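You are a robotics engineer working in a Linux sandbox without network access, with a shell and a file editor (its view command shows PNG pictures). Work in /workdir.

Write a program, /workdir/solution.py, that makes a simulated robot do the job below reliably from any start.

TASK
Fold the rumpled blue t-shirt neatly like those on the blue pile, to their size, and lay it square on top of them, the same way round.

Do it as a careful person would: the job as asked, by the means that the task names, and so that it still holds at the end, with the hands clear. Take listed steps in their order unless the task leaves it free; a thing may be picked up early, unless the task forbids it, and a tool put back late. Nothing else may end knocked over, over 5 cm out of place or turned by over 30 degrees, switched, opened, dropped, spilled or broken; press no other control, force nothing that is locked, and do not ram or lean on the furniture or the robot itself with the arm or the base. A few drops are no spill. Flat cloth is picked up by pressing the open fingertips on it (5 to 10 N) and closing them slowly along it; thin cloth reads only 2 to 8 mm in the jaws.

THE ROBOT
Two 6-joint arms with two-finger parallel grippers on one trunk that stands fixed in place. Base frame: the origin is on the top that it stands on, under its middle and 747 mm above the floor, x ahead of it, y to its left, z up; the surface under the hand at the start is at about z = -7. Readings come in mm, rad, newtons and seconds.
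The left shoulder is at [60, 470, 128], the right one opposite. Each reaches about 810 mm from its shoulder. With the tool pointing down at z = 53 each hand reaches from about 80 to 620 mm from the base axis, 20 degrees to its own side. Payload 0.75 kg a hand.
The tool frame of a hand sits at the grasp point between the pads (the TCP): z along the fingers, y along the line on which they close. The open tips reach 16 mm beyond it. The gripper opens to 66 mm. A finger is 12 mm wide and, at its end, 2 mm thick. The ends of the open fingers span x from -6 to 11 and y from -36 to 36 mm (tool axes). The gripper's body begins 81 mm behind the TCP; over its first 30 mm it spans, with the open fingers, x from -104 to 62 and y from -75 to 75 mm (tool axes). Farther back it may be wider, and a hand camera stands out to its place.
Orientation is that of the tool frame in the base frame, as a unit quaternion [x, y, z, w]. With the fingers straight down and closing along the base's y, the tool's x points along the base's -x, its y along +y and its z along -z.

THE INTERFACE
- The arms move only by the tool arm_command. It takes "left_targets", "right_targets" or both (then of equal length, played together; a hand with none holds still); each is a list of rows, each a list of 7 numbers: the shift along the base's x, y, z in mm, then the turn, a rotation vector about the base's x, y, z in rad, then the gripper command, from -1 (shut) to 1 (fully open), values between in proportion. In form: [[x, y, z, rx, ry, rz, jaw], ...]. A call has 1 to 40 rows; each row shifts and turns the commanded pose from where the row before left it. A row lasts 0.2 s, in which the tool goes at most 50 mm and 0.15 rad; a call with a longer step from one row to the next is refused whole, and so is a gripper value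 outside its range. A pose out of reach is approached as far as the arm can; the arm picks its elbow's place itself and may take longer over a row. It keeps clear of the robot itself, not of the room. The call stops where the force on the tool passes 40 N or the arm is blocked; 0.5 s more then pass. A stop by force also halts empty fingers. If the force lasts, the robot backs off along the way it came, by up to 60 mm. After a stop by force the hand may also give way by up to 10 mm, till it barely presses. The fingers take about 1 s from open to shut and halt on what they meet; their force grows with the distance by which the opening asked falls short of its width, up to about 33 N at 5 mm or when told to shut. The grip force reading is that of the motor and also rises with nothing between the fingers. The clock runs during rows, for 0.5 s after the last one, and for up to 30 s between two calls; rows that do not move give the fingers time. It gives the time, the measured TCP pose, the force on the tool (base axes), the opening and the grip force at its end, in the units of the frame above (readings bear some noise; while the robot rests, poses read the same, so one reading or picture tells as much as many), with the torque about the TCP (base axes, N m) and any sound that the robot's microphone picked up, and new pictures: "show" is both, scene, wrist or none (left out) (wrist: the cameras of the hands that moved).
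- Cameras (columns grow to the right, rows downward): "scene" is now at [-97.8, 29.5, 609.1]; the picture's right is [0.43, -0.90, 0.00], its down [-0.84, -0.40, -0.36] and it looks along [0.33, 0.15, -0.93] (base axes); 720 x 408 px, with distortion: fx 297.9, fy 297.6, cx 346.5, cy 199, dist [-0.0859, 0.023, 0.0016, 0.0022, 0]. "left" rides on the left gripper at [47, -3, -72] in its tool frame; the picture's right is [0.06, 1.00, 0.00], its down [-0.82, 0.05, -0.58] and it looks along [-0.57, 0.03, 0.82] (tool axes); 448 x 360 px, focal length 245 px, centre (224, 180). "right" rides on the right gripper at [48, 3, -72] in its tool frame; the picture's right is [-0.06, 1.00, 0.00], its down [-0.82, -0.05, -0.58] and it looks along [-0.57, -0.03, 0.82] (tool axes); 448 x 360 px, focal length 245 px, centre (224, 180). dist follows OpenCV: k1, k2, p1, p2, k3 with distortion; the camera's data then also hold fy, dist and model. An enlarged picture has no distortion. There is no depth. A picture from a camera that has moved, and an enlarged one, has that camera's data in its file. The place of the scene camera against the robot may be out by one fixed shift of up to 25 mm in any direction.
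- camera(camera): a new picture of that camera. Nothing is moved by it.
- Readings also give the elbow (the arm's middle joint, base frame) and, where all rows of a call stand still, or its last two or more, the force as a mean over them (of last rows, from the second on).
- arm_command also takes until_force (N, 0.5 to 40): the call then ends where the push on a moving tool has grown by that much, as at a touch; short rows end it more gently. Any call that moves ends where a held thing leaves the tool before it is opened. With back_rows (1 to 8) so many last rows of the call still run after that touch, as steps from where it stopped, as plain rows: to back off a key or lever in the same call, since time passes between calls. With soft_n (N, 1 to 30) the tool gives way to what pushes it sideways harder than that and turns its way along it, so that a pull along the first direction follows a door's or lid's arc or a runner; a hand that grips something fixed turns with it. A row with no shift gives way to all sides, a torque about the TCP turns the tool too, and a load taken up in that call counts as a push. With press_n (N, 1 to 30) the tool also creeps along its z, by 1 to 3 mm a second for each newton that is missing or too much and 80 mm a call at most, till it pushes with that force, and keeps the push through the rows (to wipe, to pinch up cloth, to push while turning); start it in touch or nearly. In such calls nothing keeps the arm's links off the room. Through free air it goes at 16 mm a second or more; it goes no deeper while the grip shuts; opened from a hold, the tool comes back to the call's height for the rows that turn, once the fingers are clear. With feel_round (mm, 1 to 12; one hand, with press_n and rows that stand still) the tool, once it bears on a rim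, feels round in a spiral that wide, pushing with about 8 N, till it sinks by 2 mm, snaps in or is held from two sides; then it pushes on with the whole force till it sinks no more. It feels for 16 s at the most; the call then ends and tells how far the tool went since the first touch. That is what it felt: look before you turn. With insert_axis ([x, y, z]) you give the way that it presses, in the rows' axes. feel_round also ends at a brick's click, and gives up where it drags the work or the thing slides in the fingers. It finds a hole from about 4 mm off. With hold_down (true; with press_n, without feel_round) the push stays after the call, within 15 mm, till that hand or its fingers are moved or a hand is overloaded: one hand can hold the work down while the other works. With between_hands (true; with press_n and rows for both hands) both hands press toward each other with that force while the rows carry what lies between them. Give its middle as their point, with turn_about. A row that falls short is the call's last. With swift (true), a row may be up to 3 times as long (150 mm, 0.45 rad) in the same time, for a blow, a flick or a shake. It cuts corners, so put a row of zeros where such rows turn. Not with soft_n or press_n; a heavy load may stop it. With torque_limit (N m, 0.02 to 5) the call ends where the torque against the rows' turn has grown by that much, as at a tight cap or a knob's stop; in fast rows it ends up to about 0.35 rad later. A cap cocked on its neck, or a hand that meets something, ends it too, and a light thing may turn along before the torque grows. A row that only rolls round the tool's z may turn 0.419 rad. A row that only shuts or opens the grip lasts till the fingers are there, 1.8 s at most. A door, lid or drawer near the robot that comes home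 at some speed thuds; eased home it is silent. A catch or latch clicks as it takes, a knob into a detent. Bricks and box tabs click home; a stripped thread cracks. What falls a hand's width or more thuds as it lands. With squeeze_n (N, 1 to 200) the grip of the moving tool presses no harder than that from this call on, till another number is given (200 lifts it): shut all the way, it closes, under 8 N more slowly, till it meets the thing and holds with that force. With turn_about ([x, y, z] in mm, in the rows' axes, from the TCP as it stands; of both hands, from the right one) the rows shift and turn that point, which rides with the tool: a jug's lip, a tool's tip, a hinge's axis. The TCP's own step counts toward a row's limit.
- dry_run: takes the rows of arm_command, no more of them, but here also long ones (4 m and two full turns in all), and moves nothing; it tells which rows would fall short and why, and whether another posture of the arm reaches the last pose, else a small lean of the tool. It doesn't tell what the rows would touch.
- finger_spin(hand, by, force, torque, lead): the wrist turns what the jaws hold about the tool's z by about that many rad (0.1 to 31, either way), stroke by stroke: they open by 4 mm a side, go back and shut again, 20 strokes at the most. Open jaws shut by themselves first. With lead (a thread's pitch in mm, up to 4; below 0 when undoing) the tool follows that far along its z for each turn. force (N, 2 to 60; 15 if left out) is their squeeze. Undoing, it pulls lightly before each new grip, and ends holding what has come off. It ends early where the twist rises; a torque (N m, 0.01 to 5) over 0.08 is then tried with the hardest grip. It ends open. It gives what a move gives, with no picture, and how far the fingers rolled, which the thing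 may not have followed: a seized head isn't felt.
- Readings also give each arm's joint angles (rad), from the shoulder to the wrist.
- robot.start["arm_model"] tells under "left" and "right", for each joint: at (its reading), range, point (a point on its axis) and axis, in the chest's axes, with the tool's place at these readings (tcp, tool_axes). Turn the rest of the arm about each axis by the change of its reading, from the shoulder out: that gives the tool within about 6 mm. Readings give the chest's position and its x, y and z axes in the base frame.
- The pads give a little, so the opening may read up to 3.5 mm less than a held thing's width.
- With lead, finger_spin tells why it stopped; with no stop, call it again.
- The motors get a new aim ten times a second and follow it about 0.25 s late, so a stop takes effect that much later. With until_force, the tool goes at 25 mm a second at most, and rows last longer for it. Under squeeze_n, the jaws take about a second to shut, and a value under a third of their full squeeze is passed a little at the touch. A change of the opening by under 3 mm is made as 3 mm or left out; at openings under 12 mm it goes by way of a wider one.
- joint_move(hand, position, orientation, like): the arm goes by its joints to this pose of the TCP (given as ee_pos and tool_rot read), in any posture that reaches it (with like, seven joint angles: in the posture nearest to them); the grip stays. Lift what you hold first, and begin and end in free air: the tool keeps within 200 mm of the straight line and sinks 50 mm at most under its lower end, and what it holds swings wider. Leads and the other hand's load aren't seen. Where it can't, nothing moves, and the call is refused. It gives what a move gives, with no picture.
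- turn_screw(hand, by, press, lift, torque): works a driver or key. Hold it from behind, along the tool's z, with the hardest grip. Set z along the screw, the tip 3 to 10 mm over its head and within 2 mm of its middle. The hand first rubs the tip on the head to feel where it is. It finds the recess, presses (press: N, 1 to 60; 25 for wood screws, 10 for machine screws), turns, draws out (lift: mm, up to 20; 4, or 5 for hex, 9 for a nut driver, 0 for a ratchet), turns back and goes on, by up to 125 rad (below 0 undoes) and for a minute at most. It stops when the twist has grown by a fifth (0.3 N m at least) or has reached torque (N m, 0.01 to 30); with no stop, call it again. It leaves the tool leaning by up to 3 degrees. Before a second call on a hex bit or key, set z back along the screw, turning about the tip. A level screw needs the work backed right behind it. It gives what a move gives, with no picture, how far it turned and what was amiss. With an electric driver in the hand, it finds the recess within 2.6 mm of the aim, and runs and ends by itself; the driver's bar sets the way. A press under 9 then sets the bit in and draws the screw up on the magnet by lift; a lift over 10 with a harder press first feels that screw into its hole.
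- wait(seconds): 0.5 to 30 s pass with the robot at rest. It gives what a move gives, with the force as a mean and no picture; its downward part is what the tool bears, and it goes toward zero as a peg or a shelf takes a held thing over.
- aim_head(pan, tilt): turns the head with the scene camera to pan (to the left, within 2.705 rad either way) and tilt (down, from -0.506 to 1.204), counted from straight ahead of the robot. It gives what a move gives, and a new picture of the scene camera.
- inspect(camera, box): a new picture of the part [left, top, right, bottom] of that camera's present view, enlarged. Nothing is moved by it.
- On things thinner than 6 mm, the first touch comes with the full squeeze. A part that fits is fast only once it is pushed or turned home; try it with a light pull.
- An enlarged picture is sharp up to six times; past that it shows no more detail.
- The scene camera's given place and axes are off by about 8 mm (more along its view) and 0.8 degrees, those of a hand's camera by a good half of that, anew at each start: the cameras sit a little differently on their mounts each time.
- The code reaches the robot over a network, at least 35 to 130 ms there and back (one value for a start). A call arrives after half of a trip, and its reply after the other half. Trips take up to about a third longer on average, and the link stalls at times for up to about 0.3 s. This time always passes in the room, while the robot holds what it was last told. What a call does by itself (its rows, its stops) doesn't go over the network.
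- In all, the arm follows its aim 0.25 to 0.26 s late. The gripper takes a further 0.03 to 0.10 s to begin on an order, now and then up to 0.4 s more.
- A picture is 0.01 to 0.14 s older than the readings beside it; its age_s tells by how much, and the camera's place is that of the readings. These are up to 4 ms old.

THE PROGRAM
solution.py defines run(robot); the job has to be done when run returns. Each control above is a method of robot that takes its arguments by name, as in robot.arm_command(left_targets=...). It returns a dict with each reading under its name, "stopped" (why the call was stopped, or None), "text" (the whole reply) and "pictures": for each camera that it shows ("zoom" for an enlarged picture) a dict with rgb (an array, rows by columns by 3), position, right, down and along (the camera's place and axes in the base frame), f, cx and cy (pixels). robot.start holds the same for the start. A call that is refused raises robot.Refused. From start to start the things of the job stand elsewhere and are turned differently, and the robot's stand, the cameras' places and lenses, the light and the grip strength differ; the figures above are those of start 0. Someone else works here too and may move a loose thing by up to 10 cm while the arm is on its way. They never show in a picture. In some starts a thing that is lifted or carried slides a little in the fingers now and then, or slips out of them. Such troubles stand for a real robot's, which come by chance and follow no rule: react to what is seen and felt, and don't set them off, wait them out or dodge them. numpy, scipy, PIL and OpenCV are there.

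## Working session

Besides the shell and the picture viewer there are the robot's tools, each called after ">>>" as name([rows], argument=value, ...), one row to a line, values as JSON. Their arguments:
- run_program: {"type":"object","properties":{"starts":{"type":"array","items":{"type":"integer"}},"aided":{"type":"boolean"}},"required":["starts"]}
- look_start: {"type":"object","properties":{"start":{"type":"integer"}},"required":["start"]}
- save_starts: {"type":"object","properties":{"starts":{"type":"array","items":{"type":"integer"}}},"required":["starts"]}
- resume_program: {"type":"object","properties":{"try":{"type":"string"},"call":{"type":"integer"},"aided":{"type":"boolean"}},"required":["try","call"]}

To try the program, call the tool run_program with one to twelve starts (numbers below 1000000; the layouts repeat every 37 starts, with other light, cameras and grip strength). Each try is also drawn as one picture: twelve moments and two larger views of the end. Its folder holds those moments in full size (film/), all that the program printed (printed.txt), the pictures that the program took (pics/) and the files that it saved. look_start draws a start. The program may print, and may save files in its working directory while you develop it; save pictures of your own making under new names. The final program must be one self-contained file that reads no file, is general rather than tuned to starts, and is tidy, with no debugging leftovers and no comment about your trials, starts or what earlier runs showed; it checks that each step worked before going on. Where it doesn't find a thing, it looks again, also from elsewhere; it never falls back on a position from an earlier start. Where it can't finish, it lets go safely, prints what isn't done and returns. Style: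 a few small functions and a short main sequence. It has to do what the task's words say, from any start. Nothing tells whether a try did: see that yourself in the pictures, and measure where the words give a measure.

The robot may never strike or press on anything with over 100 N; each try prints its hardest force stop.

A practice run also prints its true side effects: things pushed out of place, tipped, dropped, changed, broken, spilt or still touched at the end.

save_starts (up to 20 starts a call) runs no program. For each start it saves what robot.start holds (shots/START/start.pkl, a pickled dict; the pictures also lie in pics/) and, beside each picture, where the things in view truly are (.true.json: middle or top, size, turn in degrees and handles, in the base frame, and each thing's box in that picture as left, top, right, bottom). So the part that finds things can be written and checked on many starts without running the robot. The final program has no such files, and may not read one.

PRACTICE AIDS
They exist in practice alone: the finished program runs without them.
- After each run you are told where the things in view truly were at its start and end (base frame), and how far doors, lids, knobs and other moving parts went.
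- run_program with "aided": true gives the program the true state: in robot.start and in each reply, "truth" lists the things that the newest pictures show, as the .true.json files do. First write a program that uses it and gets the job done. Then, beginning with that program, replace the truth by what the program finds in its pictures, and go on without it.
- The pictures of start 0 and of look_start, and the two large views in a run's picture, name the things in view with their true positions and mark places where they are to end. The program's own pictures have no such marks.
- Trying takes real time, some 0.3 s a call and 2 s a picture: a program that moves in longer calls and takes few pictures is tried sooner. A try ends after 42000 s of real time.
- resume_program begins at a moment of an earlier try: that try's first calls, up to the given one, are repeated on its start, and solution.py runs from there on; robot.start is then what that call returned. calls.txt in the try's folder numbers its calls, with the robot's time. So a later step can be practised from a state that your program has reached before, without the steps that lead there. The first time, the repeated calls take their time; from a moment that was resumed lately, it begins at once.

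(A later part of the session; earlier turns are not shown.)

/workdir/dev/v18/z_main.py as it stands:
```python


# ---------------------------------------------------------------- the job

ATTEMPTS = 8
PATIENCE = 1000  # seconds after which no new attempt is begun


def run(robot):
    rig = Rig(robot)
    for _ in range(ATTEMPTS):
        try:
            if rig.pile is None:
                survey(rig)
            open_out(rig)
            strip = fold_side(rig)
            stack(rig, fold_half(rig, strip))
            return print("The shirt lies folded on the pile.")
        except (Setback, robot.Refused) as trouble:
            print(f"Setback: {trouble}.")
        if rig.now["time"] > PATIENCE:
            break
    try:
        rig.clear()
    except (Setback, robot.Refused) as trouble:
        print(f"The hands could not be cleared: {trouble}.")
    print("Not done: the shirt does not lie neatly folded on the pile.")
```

View /workdir/tmp/a.png

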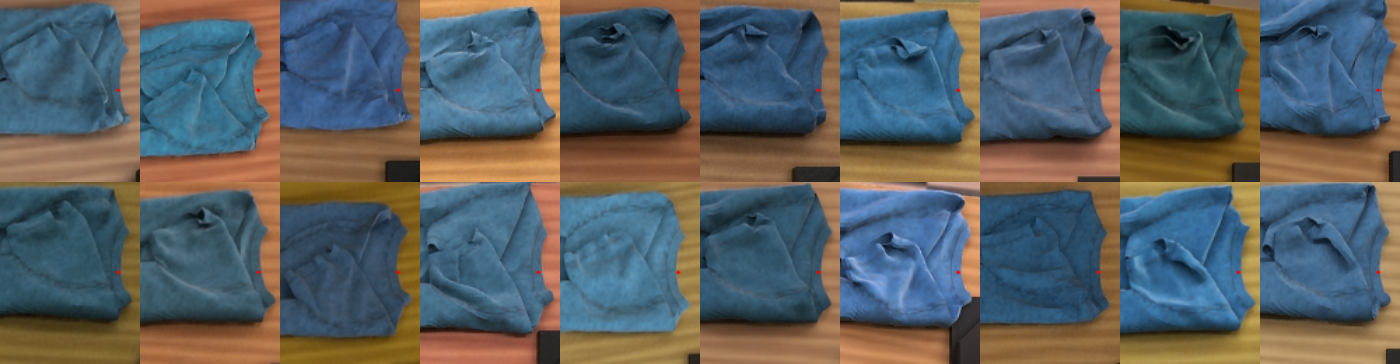

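```bash
cd /workdir && wc -l src/*.py && cat src/z_main.py && cat src/e_fold.py
```

```text
  208 src/a_vision.py
  309 src/b_rig.py
   95 src/c_survey.py
   47 src/c_z_pattern.py
  220 src/d_unfold.py
  249 src/e_fold.py
   26 src/z_main.py
 1154 total


# ---------------------------------------------------------------- the job

ATTEMPTS = 12


def run(robot):
    rig = Rig(robot)
    for _ in range(ATTEMPTS):
        try:
            if rig.pile is None:
                survey(rig)
            open_out(rig)
            strip = fold_side(rig)
            stack(rig, fold_half(rig, strip))
            return print("The shirt lies folded on the pile.")
        except (Setback, robot.Refused) as trouble:
            print(f"Setback: {trouble}.")
        if rig.now["time"] > PATIENCE:
            break
    try:
        rig.clear()
    except (Setback, robot.Refused) as trouble:
        print(f"The hands could not be cleared: {trouble}.")
    print("Not done: the shirt does not lie neatly folded on the pile.")


# ---------------------------------------------------------------- folding and stacking

FREE = np.array([240, 20])  # where both wrists have the most play


class Folded:
    """The partly folded shirt, in a frame that is turned with it: its outline and its bounds."""

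    def __init__(self, rig, thick):
        _, mask = shirt_view(rig, thick)
        points, edge = GRID[mask], outline(mask)
        _, size, tilt = cv2.minAreaRect(edge.astype(np.float32))
        self.fill = area(mask) / np.prod(size)
        if self.fill > 0.84:
            turn = wrap(tilt, 90)
        else:
            turns = np.r_[-30:30:0.5]
            ahead = edge @ unit(turns)
            turn = turns[np.exp(-((ahead - np.percentile(ahead, 92, axis=0)) / 5) ** 2).sum(0).argmax()]
        self.turn, self.points, self.edge = turn, turned(points, -turn), turned(edge, -turn)
        (self.near, self.right), (self.far, self.left) = np.percentile(self.points, [1, 99], axis=0) + [[-2], [2]]
        self.right = self.edge[:, 1].min()

    def checked(self, *size):
        """Make sure that it is a neat rectangle of about this width and length."""
        if self.fill < 0.82 or np.abs(np.subtract(size, [self.far - self.near, self.left - self.right])).max() > 22:
            raise Setback("a fold did not come out neat")
        return self

    def place(self, x, y):
        return turned([x, y], self.turn)

    def sides(self, y):
        """Where the near and the far side lie around a y."""
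        return np.percentile(self.points[np.abs(self.points[:, 1] - y) < 35, 0], [1, 99]) + [-2, 2]

    def corners(self, end, depth):
        """Points near the far and the near corner of the left (1) or the right (-1) end, so far in from that end."""
        near, far = self.sides(self.left - 30 if end > 0 else self.right + 55)
        return np.array([[x, end * (max(end * self.edge[np.abs(self.edge[:, 0] - x) < 5, 1]) - depth)]
                         for x in (far - 15, near + 17)])

    def gripped(self, grips):
        return turned([grips[h][0] for h in HANDS], -self.turn)

    def sighted(self, rig, guess):
        """How far the collar end has been drawn; dark places are the arms and count neither way."""
        end = self.points[self.points[:, 1] < self.right + 150]
        around = self.place(*(guess + [end[:, 0].mean(), self.right])) + 170 * unit(np.r_[0:360:45]).T
        view = sample(rig.look(at_height(around, 0)), at_height(GRID, rig.table + 6))
        cloth, red = blueness(view) > rig.blue, np.nan_to_num(view[..., 0])
        votes = np.where(cloth, 1.0, -1.0 * (red > 0.5 * np.percentile(red[red > 0], 80)))
        votes *= (turned(GRID, -self.turn)[..., 1] < self.right + guess[1] + 65) & (rig.room(GRID) > 5)
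        shifts = guess + np.mgrid[-45:46:3, -45:46:3].reshape(2, -1).T
        cells = (turned(end + shifts[:, None], self.turn) - ORIGIN) / CELL
        scores = ndimage.map_coordinates(votes, cells.T, order=1).sum(0)
        return shifts[np.argmax(scores - 0.03 * length(shifts - guess) ** 2)]


def carried(grips, shifts, heights, lean=0, toward=0):
    """The stage with the hands shifted from their grips, and their fingers leaning toward a direction."""
    shifts, heights = np.broadcast_to(shifts, (2, 2)), np.broadcast_to(heights, 2)
    return {h: ([*(grips[h][0] + v), z], grips[h][1], lean * unit(toward - grips[h][1])[1])
            for h, v, z in zip(HANDS, shifts, heights)}


def fold_side(rig):
    """Fold the near side in, by its sleeve and its corner of the hem, to the width of the pile."""
    shirt = Folded(rig, 8)
    tips = np.array([shirt.edge[np.argmax(shirt.edge @ [-1, 1])] - [0, 16],
                     shirt.edge[np.argmax(shirt.edge @ [-1, -0.4])] + [4, 2]])
    grips = rig.pinch({h: nip(rig, h, shirt.place(*tip), shirt.turn + 180) for h, tip in zip(HANDS, tips)}, EDGE)
    tips = shirt.gripped(grips)
    droop = np.clip(tips[1, 1] - (shirt.right + NECK[1] - SLEEVE[1] - 5), 0, 25)
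    grips[R] = grips[R][0] - shirt.place(0, droop), grips[R][1] + 0.4 * droop
    widths = rig.pile.width - np.array([22, 11])
    back = np.clip(28 - rig.room(shirt.place(shirt.far, -100)), 0, 30)
    ways = 2 * ([shirt.sides(y)[1] - x for x, y in tips] - widths) - [35, 38]

    def stage(part):
        return carried(grips, np.outer(part * ways - back, unit(shirt.turn)),
                       rig.table + 14 + (15 + 0.3 * ways) * np.sin(np.pi * part), 30 * part, shirt.turn + 180)
    rig.move(stage(0), step=15)
    rig.move(*map(stage, np.linspace(0.2, 1, 5)), step=25)
    now = Folded(rig, 8)
    ways += np.clip(2 * ([np.ptp(now.sides(y)) for y in (now.left - 30, now.right + 100)] - widths), 0, 60)
    rig.move(stage(1), step=15)
    rig.release(HANDS)
    rig.park()
    return Folded(rig, 10).checked(rig.pile.width - 14, NECK[1] - 8)


def fold_half(rig, strip):
    """Draw the strip within reach of both hands and fold its hem up, to the length of the pile."""
    rig.pitch[R] = 30
    grips = rig.pinch({h: (p, rig.stance(h, p, [strip.turn]), strip.turn - 90)
                       for h, p in zip(HANDS, turned(strip.corners(1, 4), strip.turn))}, EDGE)
    short = np.clip(2 * rig.pile.length - NECK[1] + 36, 58, 66)
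    across, along = [strip.sides(strip.right + short).mean(), strip.right + short] - strip.gripped(grips).mean(0)
    draw = min(rig.pile.side - 30, 70) - strip.place(strip.near, strip.right + rig.pile.length)[1]
    shift = np.array([-10, max(draw, 0)])

    def stage(y, z, x=0):
        return carried(grips, strip.place(*(shift + [across + x, y])), rig.table + z)
    rig.move(carried(grips, strip.place(0, -45), rig.table + 110), stage(-60, 150, 10), step=25)
    rig.pitch[R] = 12
    rig.move(stage(0.52 * along, 150, 15), stage(0.68 * along, 135, 20), step=25)
    shift = strip.sighted(rig, shift)
    rig.pitch[R] = 30
    rig.move(stage(0.82 * along, 100), stage(0.95 * along, 45), step=25)
    rig.settle(stage(along, 26))
    rig.release(HANDS, dict.fromkeys(HANDS, [*strip.place(0, -38), 3]))
    rig.park()
    return Folded(rig, 16).checked(rig.pile.width - 10, rig.pile.length)


class Packet:
    """The folded shirt, carried by both sides near its collar.

    Facing is the direction in which its collar would point if it lay face down, and depth is the distance
    from the hands to its fold.
    """

    def __init__(self, rig, shirt):
        self.length = shirt.left - shirt.right
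        line = shirt.right + np.clip(2 * self.length - NECK[1] + 34, 62, 90)  # far enough down to catch the hem
        near, far = shirt.sides(line + 10)
        self.rig, self.pile, self.place = rig, rig.pile, shirt.place((near + far) / 2, line)
        self.width, self.depth, self.facing = far - near, shirt.left - line, shirt.turn - 90
        self.swing = wrap(self.pile.collar + 180 - self.facing)
        self.sense = np.sign(self.swing)
        self.twist = {L: 0, R: 180 - 180 * self.sense}

    def outward(self, hand):
        return self.facing + 90 * self.sense * OUT[hand]

    def grips(self, place, span):
        points = {h: place + span / 2 * unit(self.outward(h)) for h in HANDS}
        return {h: (p, np.clip(self.facing + self.twist[h], *(bearing(h, p) + np.r_[-158, 166])), self.outward(h) + 180)
                for h, p in points.items()}

    def stage(self, place, z, lean, span=None):
        """The hands part only a little in each move, so that the soft joints do not tear the shirt out of them."""
        span = span or min(self.width - 42, self.rig.span() + 7)
        out = self.grips(place, span)[R][0] - SHOULDER[R][:2]
        place = place - out * max(1 - (838 - 0.39 * z) / length(out), 0)
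        return {h: ([*point, z], heading, *(lean * unit(inward - heading)[::-1]))
                for h, (point, heading, inward) in self.grips(place, span).items()}

    def lift(self):
        """Pick it up, going toward its fold till it hangs free, and swing it into line with the pile."""
        self.rig.pitch = {L: 20, R: 0}
        self.rig.pinch(self.grips(self.place, self.width - 35), ALL_LAYERS)
        span = self.rig.span() - 8
        way = [self.stage(self.place - back * unit(self.facing), self.rig.table + z, lean, span)
               for back, z, lean in ((30, 80, 10), (70, 190, 15))]
        for _ in range(2):
            self.facing += self.swing / 2
            way.append(self.stage(FREE, self.pile.top + self.depth + 30, 25, span))
        self.rig.move(*way, step=30)

    def turn_over(self):
        """With the fingers leaning at each other, half a turn of both hands brings them round to the front."""
        way = []
        for part in (0, 1, 1, 1, 1):
            self.twist = {h: self.twist[h] - 45 * part * self.sense * OUT[h] for h in HANDS}
            way.append(self.stage(FREE, self.pile.top + self.depth + 30, 50, self.rig.span()))
        self.rig.move(*way)
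        self.rig.leeway = 12
        if min(self.rig.read(h, "finger_gap") for h in HANDS) < 3.3:
            raise Setback("some layers slipped out of the fingers")

    def lay(self):
        """Set its fold down on the pile and lay the rest down from there, a little short of its place."""
        def above(back, z):
            place = self.place - back * (self.depth * unit(self.pile.collar) + 8 * unit(self.outward(L)))
            return self.stage(place, self.pile.top + z * self.depth, 45)
        self.place = self.pile.middle + (self.depth - self.length / 2 - 22) * unit(self.pile.collar)
        self.rig.move(above(1.0, 1.22), step=25)
        self.rig.move(above(1.0, 0.93), step=12)
        self.rig.move(above(0.7, 0.82), above(0.45, 0.63), above(0.22, 0.38), step=20)
        self.rig.settle(above(0, 0.14))

    def align(self):
        """Draw it into place by its lettering. It is only pulled, as pushing would crease it."""
        for part in (0.5, 0.7, 1):
            offset = self.pile.offset(self.rig, self.pile.view(self.rig, 28))
            if offset is None:
                break
            short = (self.length - self.pile.length) / 2 + 4 - offset[0]
            self.place = self.place + max(part * short, -4) * unit(self.pile.collar)
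            self.rig.settle(self.stage(self.place, self.pile.top + 26, 45, self.rig.span()))

    def let_go(self):
        """Slip the fingers out sideways."""
        self.rig.grip(HANDS, 32)
        places = {h: self.rig.tip(h)[:2] for h in HANDS}
        for out, up, step in ((12, 35, 12), (32, 48, 12), (32, 90, 45)):
            self.rig.follow([{h: (at_height(p + out * unit(self.outward(h)), self.pile.top + up), self.rig.rot(h))
                              for h, p in places.items()}], step)
        self.rig.leeway = 0

    def stroke(self, ahead, span, spread, shift=(0, 0)):
        """Press it down on both sides, so far ahead of the pile's middle, to spread it out and to shift it.

        The right arm presses harder than the left, and gets the shorter stroke.
        """
        rig, shift = self.rig, turned(np.subtract(shift, [0, 0.3 * spread]), self.pile.collar)
        place = self.pile.middle + ahead * unit(self.pile.collar) - shift
        rig.opening = dict.fromkeys(HANDS, 12)
        rig.move(self.stage(place, self.pile.top + 75, 38, span))
        rig.settle(self.stage(place, self.pile.top + 28, 38, span))
        rig.touch(HANDS, 12, 2)
        rig.play({h: [[*(spread * unit(self.outward(h)) + shift) / 4, 0, 0, 0, 0]] * 4 for h in HANDS},
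                 press_n=2, insert_axis=[0, 0, -1])
        rig.shift(dict.fromkeys(HANDS, [0, 0, 70]))
        rig.move(self.stage(self.place + 20 * unit(self.outward(R)), self.pile.top + 85, 38, 220))

    def tidy(self):
        """Stroke it smooth, and draw the end that is more out of place square; it is never pushed together."""
        self.stroke(48, 94, 19)
        for ahead, spread in ((70, 12), (60, 4), (60, 3), (60, 3), (60, 3)):
            (fold, collar), faults = self.pile.top_shirt(self.rig)
            if spread < 10 and {"is creased", "does not show its print"} & set(faults):
                self.stroke(15, 128, 15)
            elif spread > 10 or abs(collar[1]) > max(abs(fold[1]), 9) or collar[0] < -12:
                self.stroke(ahead, 114, spread, np.clip(-collar - [3, 0], [0, -22], 22))
            elif abs(fold[1]) > 9 or fold[0] > 12:
                self.stroke(-65, 100, spread, np.clip(-fold + [3, 0], -22, [0, 22]))
            else:
                break


def stack(rig, shirt):
    """Turn the folded shirt over and lay it square on the pile."""
    rig.pile = Pile(rig, rig.pile.top)
    packet = Packet(rig, shirt)
    packet.lift()
    packet.turn_over()
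    packet.lay()
    packet.align()
    packet.let_go()
    with suppress(Setback):
        packet.tidy()
    rig.park()
    for fault in rig.pile.top_shirt(rig)[1]:
        raise Setback(f"the folded shirt {fault}")
```

```bash
cd /workdir && cat src/d_unfold.py
```

```text
# ---------------------------------------------------------------- opening the shirt out

PATIENCE = 1200  # seconds after which the shirt is not picked up anew
NEAT = 0.93  # the share of a neatly laid shirt that matches the pattern
DIAGONAL = length(HEM - SLEEVE * [-1, 1]) - 40  # between grips at a corner of the hem and the opposite sleeve

# Pairs of points for the left and the right hand. Laying the shirt out by the second pair bares the first.
HOLDS = [(WAIST, SEAM), (HEM, SEAM)]

# Ways in which the shirt hangs: the x at which each hand begins to lay it down, and how deep it hangs there.
# Held across its middle it hangs doubled, and held by a side it lands with that side folded in.
DOUBLED, CORNERED, CREASED = ((70, 50), (255, 255)), ((40, -40), (275, 305)), ((70, -40), (235, 305))


def nip(rig, hand, tip, outward):
    """The place for a pinch that takes an edge or corner, with one finger outside it.

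    The left hand has only one way round, from which it turns along with the shirt and twists no corner.
    """
    point = tip - 4 * unit(outward)
    return point, rig.stance(hand, point, [outward + 90] if hand == L else [outward + 90, outward - 90]), outward + 180


def take_tip(rig, hand, toward=None):
    """Pinch the shirt's sharpest tip, or the one that lies farthest in a direction."""
    _, mask = shirt_view(rig)
    tips = corners(mask, 45 if toward is None else 25)
    if toward is not None:
        edge = outline(mask)
        ahead = edge @ unit(toward)
        tips.sort(key=lambda c: -c[0] @ unit(toward))
        tips.insert(sum(p @ unit(toward) > ahead.max() - 35 for p, _ in tips), (edge[ahead.argmax()], toward))
    for tip, outward in tips:
        try:
            place = nip(rig, hand, tip, outward)
        except Setback:
            continue
        if rig.room(tip) > 20 and length(GRID[rig.pile.shadow] - tip).min() > 30:
            return rig.pinch({hand: place}, EDGE)
    raise Lost("no tip of the shirt is within reach")


def trail(rig, hand):
    """Let the shirt hang from one hand, lay its lowest point down and take that with the other hand.

    Gives the length of cloth between the hands.
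    """
    other, here = HANDS[hand == L], rig.tip(hand)
    if hand == R:
        start, way = [np.clip(rig.edge[0] - 160, 170, 240), min(rig.pile.side - 70, 60)], -90
    else:
        start, way = [min(rig.edge[0] - 200, 170), -90], np.interp(rig.pile.side, [60, 200], [15, 55])

    def stage(gone, z):
        return {hand: ([*(start + gone * unit(way)), z], -72 * OUT[hand])}
    rig.release([other])
    rig.park([other])
    rig.move({hand: ([(here[0] + 220) / 2, min(here[1], 20), max(here[2], 250)], rig.heading(hand))},
             stage(80, 450), stage(0, 520))
    rig.grip([hand], 0, 4)
    if hand == R:
        rig.move(stage(0, 470), stage(140, 350), stage(270, 230), {R: ([240, start[1] - 480, 25], 90)}, step=32)
        take_tip(rig, L, way + 180)
        return rig.span() + 20
    for short in (0, 140):
        rig.move(stage(0, 470 - short), stage(140, 350 - short), stage(190, 300 - short), step=32)
        if min((GRID[shirt_view(rig)[1]] - start) @ unit(way)) < 75:
            break
    take_tip(rig, R, way + 180)
    return DIAGONAL - short


def lay_out(rig, span, hang):
    """Hang the shirt from both hands and lay it out away from the robot, along the table's far edge."""
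    firsts, depths = hang
    away = rig.away()
    y = turned(rig.pile.middle, -away)[1] - rig.pile.width / 2
    y = min(y + 45, 180) if hang == DOUBLED else min(y - 75, 60)
    last = min(rig.edge[0] - 16, 430 if hang == DOUBLED else 378 + 0.3 * y)
    wound = 115 * (hang == CORNERED)  # the left hand turns along with the corner that it holds

    def stage(xs, z, lean=0):
        left, right = turned(np.c_[xs, [y, y - span]], away)
        out = right - SHOULDER[R][:2]
        push = out * max(115 / length(out) - 1, 0)
        high = max(rig.table + z, rig.pile.top + 50 - 4 * rig.pile.distance(left + push))
        return {L: ([*(left + push), high], away - 90 + wound, 0 if wound else -lean),
                R: ([*(right + push), rig.table + z], away + 90, lean)}

    def ahead(z, first, depth):
        wiped = np.clip(last - 1.1 * (depth - 23), first + 35, first + 75)
        return np.interp(z, [max(depth - 15 - (last - wiped) / 1.1, 8), depth - 15, depth + 15], [last, wiped, first])

    def laying(z):
        return stage([ahead(z, *side) for side in zip(firsts, depths)], z, 30 * max(1 - z / 280, 0))
    rig.move({h: (np.maximum(rig.tip(h), [130, -np.inf, 170]), rig.heading(h)) for h in HANDS},
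             stage([200, 200], min(depths[1] + 60, 420)), laying(min(depths[1] + 50, 420)), step=38)
    rig.move(laying(depths[1] + 20), step=8)
    rig.move(*map(laying, np.linspace(depths[1] - 15, 8, 8)), step=32)


def laid_shirt(rig, hang):
    """The shirt as it lies in front of the hands that have laid it out."""
    view, mask = shirt_view(rig)
    ahead = (GRID - rig.tip(R)[:2]) @ unit(rig.away())
    return Shirt(view, mask, (ahead < -50) & ~rig.pile.shadow & np.isfinite(view[..., 0]),
                 range(0, 360, 3) if hang == DOUBLED else range(150, 220, 3))


def grip_at(rig, shirt, hand, point):
    """The place for a pinch at a point of the pattern, which has to lie flat and bare."""
    place, turn, misfit = shirt.find(point)
    while off_plates(place - [20, 0]) < 26:
        place = place + [0, 2]
    if misfit > 9 or place[0] > rig.tip(hand)[0] - 90:
        raise Setback("the shirt does not lie open")
    return place, rig.stance(hand, place, [turn + 90 * OUT[hand]]), turn + angle([0.3 * point[0], 220] - point)


def next_hold(rig, shirt, least_match):
    """The best pair of points to hold next, and the pinches that it takes; None if there is none."""
    if shirt.match < least_match or shirt.area < 45000 or abs(wrap(shirt.pose[2])) < 100:
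        return None
    for pair in [np.multiply(pair, [side, 1]) for pair in HOLDS for side in (1, -1)]:
        kept = pair[0, 1] == HEM[1]
        if kept and length(shirt.spot(rig.tip(L)[:2]) - pair[0]) > 80:
            continue
        try:
            return pair, {h: grip_at(rig, shirt, h, p) for h, p in zip(HANDS, pair) if h == R or not kept}
        except Setback:
            continue
    return None


def on_pile(rig):
    """Whether the shirt lies on the pile rather than on the table."""
    with suppress(Lost):
        if area(shirt_view(rig)[1]) > 15000:
            return False
    return rig.pile.covered(rig)


def take_any(rig):
    """Pinch the shirt by a tip, or from above where it lies on the pile; gives the hand that holds it."""
    rig.clear()
    if on_pile(rig):
        place = rig.pile.middle + 70 * unit(rig.pile.collar)
        rig.pinch({L: (place, bearing(L, place), 0)}, INSIDE, rig.pile.top + 30)
        return L
    with suppress(Lost):
        take_tip(rig, R)
        return R
    take_tip(rig, L)
    return L


def pick_up(rig):
    """Get hold of a tip of the shirt with the right hand, wherever it is."""
    hand = next((h for h in (R, L) if rig.opening[h] == 0 and rig.holds(h)), None) or take_any(rig)
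    if rig.pile.distance(rig.tip(hand)[:2]) < 60:
        rig.release([HANDS[hand == L]])
        rig.move({hand: ([max(rig.tip(hand)[0], 170), min(rig.tip(hand)[1], 200), 420], rig.heading(hand))})
    if hand == L:
        trail(rig, L)


def change_hold(rig, shirt, changes):
    """Work toward a hold by a corner of the hem in the left hand and the opposite sleeve in the right.

    Where the shirt lies open and one hand has its part already, the other takes its own. Otherwise one hand
    takes the tip that points at the robot, and the other the lowest point of the shirt as it hangs from there.
    Gives the length of cloth between the hands.
    """
    _, mask = shirt_view(rig)
    stuck, turn = changes[-2:] == [L, L], shirt.pose[2] % 360
    lies_open = shirt.match > 0.85 and shirt.area > 43000
    if lies_open and 193 < turn < 222 and changes[-1:] != [R]:
        changes.append(R)
        rig.release([R])
        take_tip(rig, R, turn + 20)
        return DIAGONAL
    rig.shift({L: [0, -45, 0]}, step=15)
    if lies_open and 258 < turn < 285:
        corner = nip(rig, L, shirt.find([18 - HEM[0], 0])[0], turn - 100)
        rig.release([L])
        rig.pinch({L: corner}, EDGE)
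        return DIAGONAL - 10
    known = lies_open and shirt.area > 60000 and 165 < turn < 258
    toward = turn - 45 if known else 210 if stuck else 170
    tip = max((p for p, _ in corners(mask, 35)), key=lambda p: p @ unit(toward), default=ORIGIN)
    sleeve = any(30 < length(p - tip) < 105 for p, _ in corners(mask, 30)) or lies_open and 35 < turn < 65
    changes.append(R if (stuck or sleeve) and not known else L)
    rig.release(changes[-1:])
    take_tip(rig, changes[-1], toward)
    return trail(rig, changes[-1])


def open_out(rig):
    """From any state, try to lay the shirt out face down with its far side folded in."""
    pick_up(rig)
    span, hang, face_down, changes, turns = trail(rig, R), DOUBLED, False, [], 0
    while hang != DOUBLED or rig.now["time"] < PATIENCE + 100:
        lay_out(rig, span, hang)
        shirt = laid_shirt(rig, hang)
        if face_down and shirt.match > NEAT:
            rig.release(HANDS)
            return rig.park()
        hold = next_hold(rig, shirt, 0.85 + 0.02 * turns)
        if hold is None:
            span, hang, face_down, turns = change_hold(rig, shirt, changes), DOUBLED, False, 0
        else:
            pair, places = hold
            rig.release(places)
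            grips = rig.pinch(places, INSIDE)
            span = length(pair[0] - pair[1]) - sum(length(shirt.find(pair[int(h == R)])[0] - grips[h][0]) for h in grips)
            span, hang = (span + 6, CREASED) if L in places else (span - 15, CORNERED)
            face_down, changes, turns = hang == CREASED and shirt.face_up, [], turns + (hang == CREASED)
    raise Setback("the shirt does not lie open")
```

```bash
cd /workdir && cat src/a_vision.py src/c_survey.py src/c_z_pattern.py
```

```text
"""Fold the rumpled t-shirt like those on the pile and lay it on top of them.

Lengths are in mm and angles in degrees. All planning is done in a work frame: the base frame,
mirrored where needed so that the pile is on the left.
"""
from contextlib import suppress

import cv2
import numpy as np
from scipy import ndimage
from scipy.optimize import least_squares
from scipy.spatial import cKDTree
from scipy.spatial.transform import Rotation

# The robot.
L, R = HANDS = ("left", "right")
OUT = {L: 1, R: -1}
SHOULDER = {L: np.array([60.0, 470, 128]), R: np.array([60.0, -470, 128])}
PLATE = (170, 364)  # front and inner edge of the black plates under the arms
TIP = np.array([2.5, 0, 16])  # fingertips in the tool frame
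DOWN = Rotation.from_quat([0, 1, 0, 0])

# Top views are maps of the table with this cell size and extent.
CELL, ORIGIN, CELLS = 2.0, np.array([-200.0, -600.0]), (440, 600)
GRID = ORIGIN + CELL * np.stack(np.indices(CELLS), -1)


class Setback(Exception):
    """A step did not work."""


class Lost(Setback):
    """No part of the shirt is in sight and within reach."""


# ---------------------------------------------------------------- geometry

def unit(deg):
    return np.array([np.cos(np.radians(deg)), np.sin(np.radians(deg))])


def angle(v):
    return float(np.degrees(np.arctan2(v[1], v[0])))


def wrap(deg, period=360):
    return (deg + period / 2) % period - period / 2


def length(v):
    return np.linalg.norm(v, axis=-1)


def turned(points, deg):
    return np.asarray(points) @ np.array([unit(deg), unit(deg + 90)])


def project(cam, points):
    """Pixels at which a camera sees the points."""
    d = np.asarray(points, float) - cam["position"]
    depth = np.maximum(d @ cam["along"], 1e-3)
    x, y = d @ cam["right"] / depth, d @ cam["down"] / depth
    k1, k2, p1, p2, k3 = cam["dist"]
    r2 = np.minimum(x * x + y * y, 4)
    k = 1 + k1 * r2 + k2 * r2 ** 2 + k3 * r2 ** 3
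    x, y = x * k + 2 * p1 * x * y + p2 * (r2 + 2 * x * x), y * k + p1 * (r2 + 2 * y * y) + 2 * p2 * x * y
    return np.stack([cam["cx"] + cam["f"] * x, cam["cy"] + cam["fy"] * y], -1)


def on_plane(cam, pixels, z):
    """Points at height z that a camera sees at the pixels."""
    matrix = np.array([[cam["f"], 0, cam["cx"]], [0, cam["fy"], cam["cy"]], [0, 0, 1]])
    x, y = cv2.undistortPoints(pixels.reshape(-1, 1, 2), matrix, cam["dist"]).reshape(-1, 2).T
    rays = cam["along"] + np.outer(x, cam["right"]) + np.outer(y, cam["down"])
    return (cam["position"] + rays * (z - cam["position"][2]) / rays[:, 2:])[:, :2]


def sample(cam, points):
    """Colours that a camera sees at a 2-d array of points; NaN outside its picture."""
    uv = project(cam, points).astype(np.float32)
    return cv2.remap(cam["rgb"].astype(np.float32), uv[..., 0], uv[..., 1], cv2.INTER_LINEAR,
                     borderValue=(np.nan,) * 3)


def at_height(points, z):
    points = np.asarray(points, float)
    return np.concatenate([points, np.full(points.shape[:-1] + (1,), z)], -1)


def remounted(cam, error):
    """The camera with a shift of its place and a turn about its own axes applied."""
    axes = Rotation.from_rotvec(error[3:]).as_matrix() @ [cam["right"], cam["down"], cam["along"]]
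    return dict(cam, position=cam["position"] + error[:3], right=axes[0], down=axes[1], along=axes[2])


def mounting_error(cam):
    """Shift and turn of the scene camera that put the edges of the arms' plates in their places."""
    front = [([PLATE[0], s * y], [1, 0]) for s in (1, -1) for y in range(PLATE[1] + 8, PLATE[1] + 205, 6)]
    inner = [([x, s * PLATE[1]], [0, -s]) for s in (1, -1) for x in range(-126, PLATE[0] - 7, 6)]
    points, normals = np.array(front + inner, float).transpose(1, 0, 2)
    error, scale = np.zeros(6), np.array([15, 15, 15, 0.01, 0.01, 0.01])
    for reach in (45, 12, 8):
        guess = remounted(cam, error)
        probes = at_height(points[:, None] + normals[:, None] * np.arange(-reach, reach, 0.5)[:, None], 0)
        warmth = sample(guess, probes) @ [1, 0, -0.5]
        rise = ndimage.gaussian_filter1d(np.nan_to_num(warmth), 2, axis=1, order=1)
        good = np.isfinite(warmth).all(1)
        good &= rise.max(1) > 0.3 * np.percentile(rise.max(1)[good], 70)
        pixels = project(guess, probes[np.arange(len(points)), rise.argmax(1)])[good]

        def misfit(e):
            off = (on_plane(remounted(cam, e), pixels, 0) - points[good]) * normals[good]
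            return np.r_[off.sum(1), 1.5 * e / scale]
        error = least_squares(misfit, error, loss="soft_l1" if reach > 20 else "cauchy",
                              f_scale=1.5, x_scale=scale).x
    return error


# ---------------------------------------------------------------- pictures

def blueness(rgb):
    red, green, blue = np.moveaxis(cv2.GaussianBlur(np.nan_to_num(rgb), (0, 0), 0.7) + 6, -1, 0)
    return np.log((green + blue) / (2 * red))


def blobs(mask, least):
    """Connected parts of a mask of at least so many mm2, holes filled, the largest first."""
    labels, count = ndimage.label(ndimage.binary_opening(ndimage.binary_fill_holes(mask)))
    sizes = np.bincount(labels.ravel())[1:] * CELL ** 2
    return [labels == i + 1 for i in np.argsort(-sizes) if sizes[i] >= least]


def area(mask):
    return mask.sum() * CELL ** 2


def outline(mask):
    """Points along the edge of a blob in a top view."""
    contour = max(cv2.findContours(mask.astype(np.uint8), cv2.RETR_EXTERNAL, cv2.CHAIN_APPROX_NONE)[0], key=len)
    return ORIGIN + CELL * contour[:, 0, ::-1]


def emblem(rgb, cloth):
    """Mask of the yellow print on the cloth."""
    red, green, blue = np.moveaxis(np.nan_to_num(rgb), -1, 0)
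    cloth = ndimage.binary_erosion(ndimage.binary_fill_holes(ndimage.binary_dilation(cloth, iterations=6)), iterations=9)
    return ndimage.binary_opening(cloth & (red > 1.5 * blue + 10) & (green > 1.3 * blue + 10))


def printed_blob(rgb, least_blue):
    """Masks of the piece of cloth that shows the most of the yellow print, and of that print."""
    found = blobs(blueness(rgb) > least_blue, 15000) or [np.zeros(CELLS, bool)]
    return max(((cloth, emblem(rgb, cloth)) for cloth in found), key=lambda pair: pair[1].sum())


def printed(rgb, cloth):
    """Mask of the whole print on the cloth, with the white lettering."""
    inner, blue, red = ndimage.binary_erosion(cloth, iterations=3), blueness(rgb), rgb[..., 0]
    return inner & (blue < 0.5 * np.median(blue[inner])) & (red > 1.5 * np.median(red[inner]))


def lettering(rgb, least_blue):
    """Votes for the white lettering: 1 on it, -1 on cloth and table, 0 on the dark grippers."""
    blue, rgb = blueness(rgb), np.nan_to_num(rgb)
    cloth = blue > least_blue
    bright = rgb > np.percentile(rgb[cloth][:, 2], 70)
    return np.float32(np.select([cloth, blue > -0.2], [-1, bright[..., 2]], -1 * bright[..., 0]))


def best_fit(votes, points, turns):
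    """The mean vote, the place and the turn at which a figure of points fits a top view best."""
    found, size = [], int(length(points).max() / CELL) + 1
    for turn in turns:
        stencil = np.zeros((2 * size + 1, 2 * size + 1), np.float32)
        np.add.at(stencil, tuple(np.round(turned(points, turn) / CELL + size).astype(int).T), 1 / len(points))
        score = cv2.filter2D(votes, -1, stencil, borderType=cv2.BORDER_CONSTANT)
        found.append((score.max(), *GRID.reshape(-1, 2)[score.argmax()], turn))
    return max(found)


def far_edge(rgb):
    """The table's far edge as (x at y = 0, dx/dy): the nearest line along which the colour changes."""
    logs = np.log(cv2.GaussianBlur(rgb, (0, 0), 1.5) + 8)
    cloth = ndimage.binary_dilation(ndimage.binary_fill_holes(blueness(rgb) > 0.3), iterations=12)
    step = np.roll(logs, -4, 0) - np.roll(logs, 4, 0)
    contrast = np.clip(length(step - 0.87 * step.mean(-1, keepdims=True)) - 0.03, 0, 0.11)
    known = np.isfinite(contrast) & ~cloth & (np.abs(GRID - [430, 0]) < [235, 420]).all(-1)
    x, y = GRID[known].T
    slopes, lines = np.arange(-0.2, 0.2, 0.01), []
    for slope in slopes:
        rows = np.round((x - slope * y) / 4).astype(int)
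        lines.append(np.bincount(rows, contrast[known], 200) / (np.bincount(rows, minlength=200) + 150))
    lines = ndimage.gaussian_filter(lines, 1)
    lines[len(slopes) // 2, 175] = 0.045  # stands for an edge that lies beyond the view
    first = np.argmax(lines.max(0) > 0.8 * lines.max())
    best, row = np.unravel_index(lines[:, :first + 5].argmax(), (len(slopes), first + 5))
    return 4.0 * row - 2, slopes[best]


def corners(mask, radius=45):
    """Tips of a blob as (point, outward direction), the sharpest first."""
    edge, inside = outline(mask), GRID[mask]
    near = cKDTree(inside).query_ball_point(edge, radius)
    found = []
    for i in np.argsort([len(n) for n in near]):
        if len(near[i]) * CELL ** 2 < 0.42 * np.pi * radius ** 2 and all(length(edge[i] - p) > radius for p, _ in found):
            found.append((edge[i], angle(edge[i] - inside[near[i]].mean(0))))
    return found


# ---------------------------------------------------------------- finding things

LETTERS = np.array([-77, 0])  # the lettering's place on a folded shirt, from its middle toward its collar


class Pile:
    """The pile of folded shirts: middle, size, height and the direction of the collars."""

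    def __init__(self, rig, top):
        for cam in rig.search(rig.look(at_height([[x, y] for x in (-120, rig.edge[0]) for y in (0, 460)], top / 2))):
            views = [sample(cam, at_height(GRID, z)) for z in (rig.table + 5, top)]
            (self.shadow, _), (upper, spot) = [printed_blob(view, rig.blue) for view in views]
            if area(spot) > 1200:
                break
        else:
            raise Setback("the pile is not in sight")
        middle, size, turn = cv2.minAreaRect(outline(self.shadow & upper).astype(np.float32))
        turn += 90 * (size[0] < size[1])
        self.middle, self.width, self.length, self.top = np.array(middle), min(size) + 12, max(size) + 16, top
        self.collar = wrap(turn + 180 * ((GRID[spot].mean(0) - middle) @ unit(turn) > 0))
        self.side = cv2.boxPoints((middle, (self.length, self.width), turn))[:, 1].min()
        white = self.local(GRID[lettering(views[1], rig.blue) > 0]) - LETTERS
        self.letters, self.emblem = white[(np.abs(white) < [24, 62]).all(1)], GRID[spot]
        self.bounds = ndimage.binary_dilation(upper, iterations=6) | (self.distance(GRID) < 22)

    def local(self, points):
        return turned(points - self.middle, -self.collar)

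    def distance(self, points):
        return length(np.maximum(np.abs(self.local(points)) - [self.length / 2, self.width / 2], 0))

    def view(self, rig, thick):
        """Top view of what lies so thick on the pile."""
        z = self.top + thick
        return sample(rig.look(at_height(self.middle + 190 * unit(np.r_[0:360:45]).T, z)), at_height(GRID, z))

    def covered(self, rig):
        """Whether something lies on the pile."""
        offset = self.offset(rig, self.view(rig, 0))
        return offset is None or length(offset) > 5

    def offset(self, rig, view):
        """How the lettering in a view lies against that of the pile: toward the collar, across, and turned."""
        votes = cv2.GaussianBlur(lettering(view, rig.blue), (0, 0), 1) - (self.distance(GRID) > 30)
        match, *place, turn = best_fit(votes, self.letters, self.collar + np.r_[-30:31:2])
        return np.r_[self.local(place) - LETTERS, turn - self.collar] if match > 0.15 else None

    def top_shirt(self, rig):
        """How the shirt on the pile lies: the shifts of its fold and of its collar, and what is wrong with it."""
        view = self.view(rig, 26)
        cloth, offset = (blueness(view) > rig.blue) & (self.distance(GRID) < 90), self.offset(rig, view)
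        spot = emblem(view, cloth | (length(GRID - self.middle) < 80))
        if offset is None or spot.sum() < 0.3 * len(self.emblem):
            return np.zeros((2, 2)), ["does not show its print"]
        shift = turned(GRID[spot].mean(0) - self.emblem.mean(0), -self.collar)
        slant = 0.5 * (shift[1] - offset[1] + offset[2])
        ends = np.array([offset[:2] - [0, 0.3 * slant], shift + [0, slant]]) - [7, 0]
        faults = {"is creased": spot.sum() < 0.8 * len(self.emblem), "sticks out": blobs(cloth & ~self.bounds, 200),
                  "is turned": abs(slant) > 8, "is off the pile": (np.abs(ends) > [18, 16]).any()}
        return ends, [fault for fault, found in faults.items() if found]


def shirt_view(rig, thick=4):
    """Top view of the work area and the mask of the loose shirt in it."""
    window = [[x, y] for x in (-90, min(rig.edge[0] + 20, 520)) for y in (-440, 260)]
    for cam in rig.search(rig.look(at_height(window, 0))):
        view = sample(cam, at_height(GRID, rig.table + 4))
        cloth = np.minimum(blueness(view), blueness(sample(cam, at_height(GRID, rig.table + thick)))) > rig.blue
        found = blobs(cloth & ~ndimage.binary_dilation(rig.pile.shadow, iterations=3), 4000)
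        if found:
            return view, found[0]
    raise Lost("the shirt is not in sight")


def survey(rig):
    """Calibrate the camera, choose the work frame, and find the table and the pile."""
    rig.park()
    rig.mirror[1], rig.error = 1, np.zeros(6)
    rig.error = mounting_error(rig.aim(0.0))
    for cam in rig.search(rig.camera(rig.scene)):
        view = sample(cam, at_height(GRID, rig.table))
        rig.blue = 0.55 * np.median(np.r_[blueness(view)[blueness(view) > 0.33], 0.6])
        _, spot = printed_blob(view, rig.blue)
        if spot.any():
            break
    else:
        raise Setback("the pile is not in sight")
    rig.mirror[1] = np.sign(GRID[spot][:, 1].mean())
    rig.edge = far_edge(sample(rig.camera(rig.scene), at_height(GRID, rig.table)))
    pile = Pile(rig, rig.table + 60)
    top = rig.press({L: (pile.middle, bearing(L, pile.middle), 0)}, 20, 3, pile.top + 6)
    rig.park([L])
    rig.pile = Pile(rig, top)


# A flat shirt: u across from its middle, v up from its hem. Its sides are folded in along u = +-FOLD.
HEM, CUFF, SLEEVE, FOLD, NECK = np.array([[152, 0], [205, 246], [253, 327], [85, 416], [54, 432]], float)
HALF = np.array([HEM, [162, 259], CUFF, SLEEVE, [150, 384], FOLD, NECK, [25, 424]])
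WAIST, SEAM = np.array([[100, 20], [115, 379]], float)  # where the fold line is pinched
PATTERN = np.r_[HALF, HALF[::-1] * [-1, 1]]
RIM = np.concatenate([np.linspace(a, b, int(length(b - a) / 5), endpoint=False)
                      for a, b in zip(PATTERN, np.roll(PATTERN, -1, 0))])


class Shirt:
    """The flat pattern, matched to the part of the shirt that lies on the table in front of the hands."""

    def __init__(self, view, mask, flat, turns):
        self.flat, self.face_up = flat, area(printed(view, mask)) > 100
        self.area = area(mask & flat)
        self.depth = CELL * (ndimage.distance_transform_edt(mask) - ndimage.distance_transform_edt(~mask))
        votes = cv2.resize(np.float32(flat * (2.0 * mask - 1)), None, fx=0.25, fy=0.25, interpolation=cv2.INTER_AREA)
        cell, middle, found = 4 * CELL, np.array([0, 220]), []
        for turn in turns:
            shape = turned(PATTERN - middle, turn)[:, ::-1] / cell + 40
            stencil = cv2.fillPoly(np.zeros((81, 81), np.float32), [np.int32(shape * 8)], 1, shift=3)
            score = cv2.filter2D(votes, -1, stencil, borderType=cv2.BORDER_CONSTANT)
            best = ORIGIN + cell * (np.array(np.unravel_index(score.argmax(), score.shape)) + 0.4)
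            found.append((score.max() / votes.clip(0).sum(), *(best - turned(middle, turn)), turn))
        self.match, *pose = max(found)
        self.pose, self.misfit = self.refine(np.array(pose), np.ones(len(RIM)))

    def refine(self, start, weights):
        """The pose that best lays the weighted rim on the outline, and how far off it still is."""
        def read(field, pose):
            cells = (pose[:2] + turned(RIM, pose[2]) - ORIGIN) / CELL
            return ndimage.map_coordinates(field, cells.T, order=1, output=float)
        weights = weights * read(self.flat, start)
        pose = least_squares(lambda p: np.r_[weights * read(self.depth, p), 0.1 * (p - start)], start,
                             loss="soft_l1", f_scale=3).x
        return pose, np.abs(read(self.depth, pose)) @ weights / max(weights.sum(), 1e-6)

    def find(self, point):
        """Where a point of the pattern lies, how the cloth is turned there, and the misfit around it."""
        pose, misfit = self.refine(self.pose, np.exp(-(length(RIM - point) / 130) ** 2))
        return pose[:2] + turned(point, pose[2]), pose[2], misfit

    def spot(self, place):
        """The point of the pattern that lies at a place."""
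        return turned(place - self.pose[:2], -self.pose[2])
```

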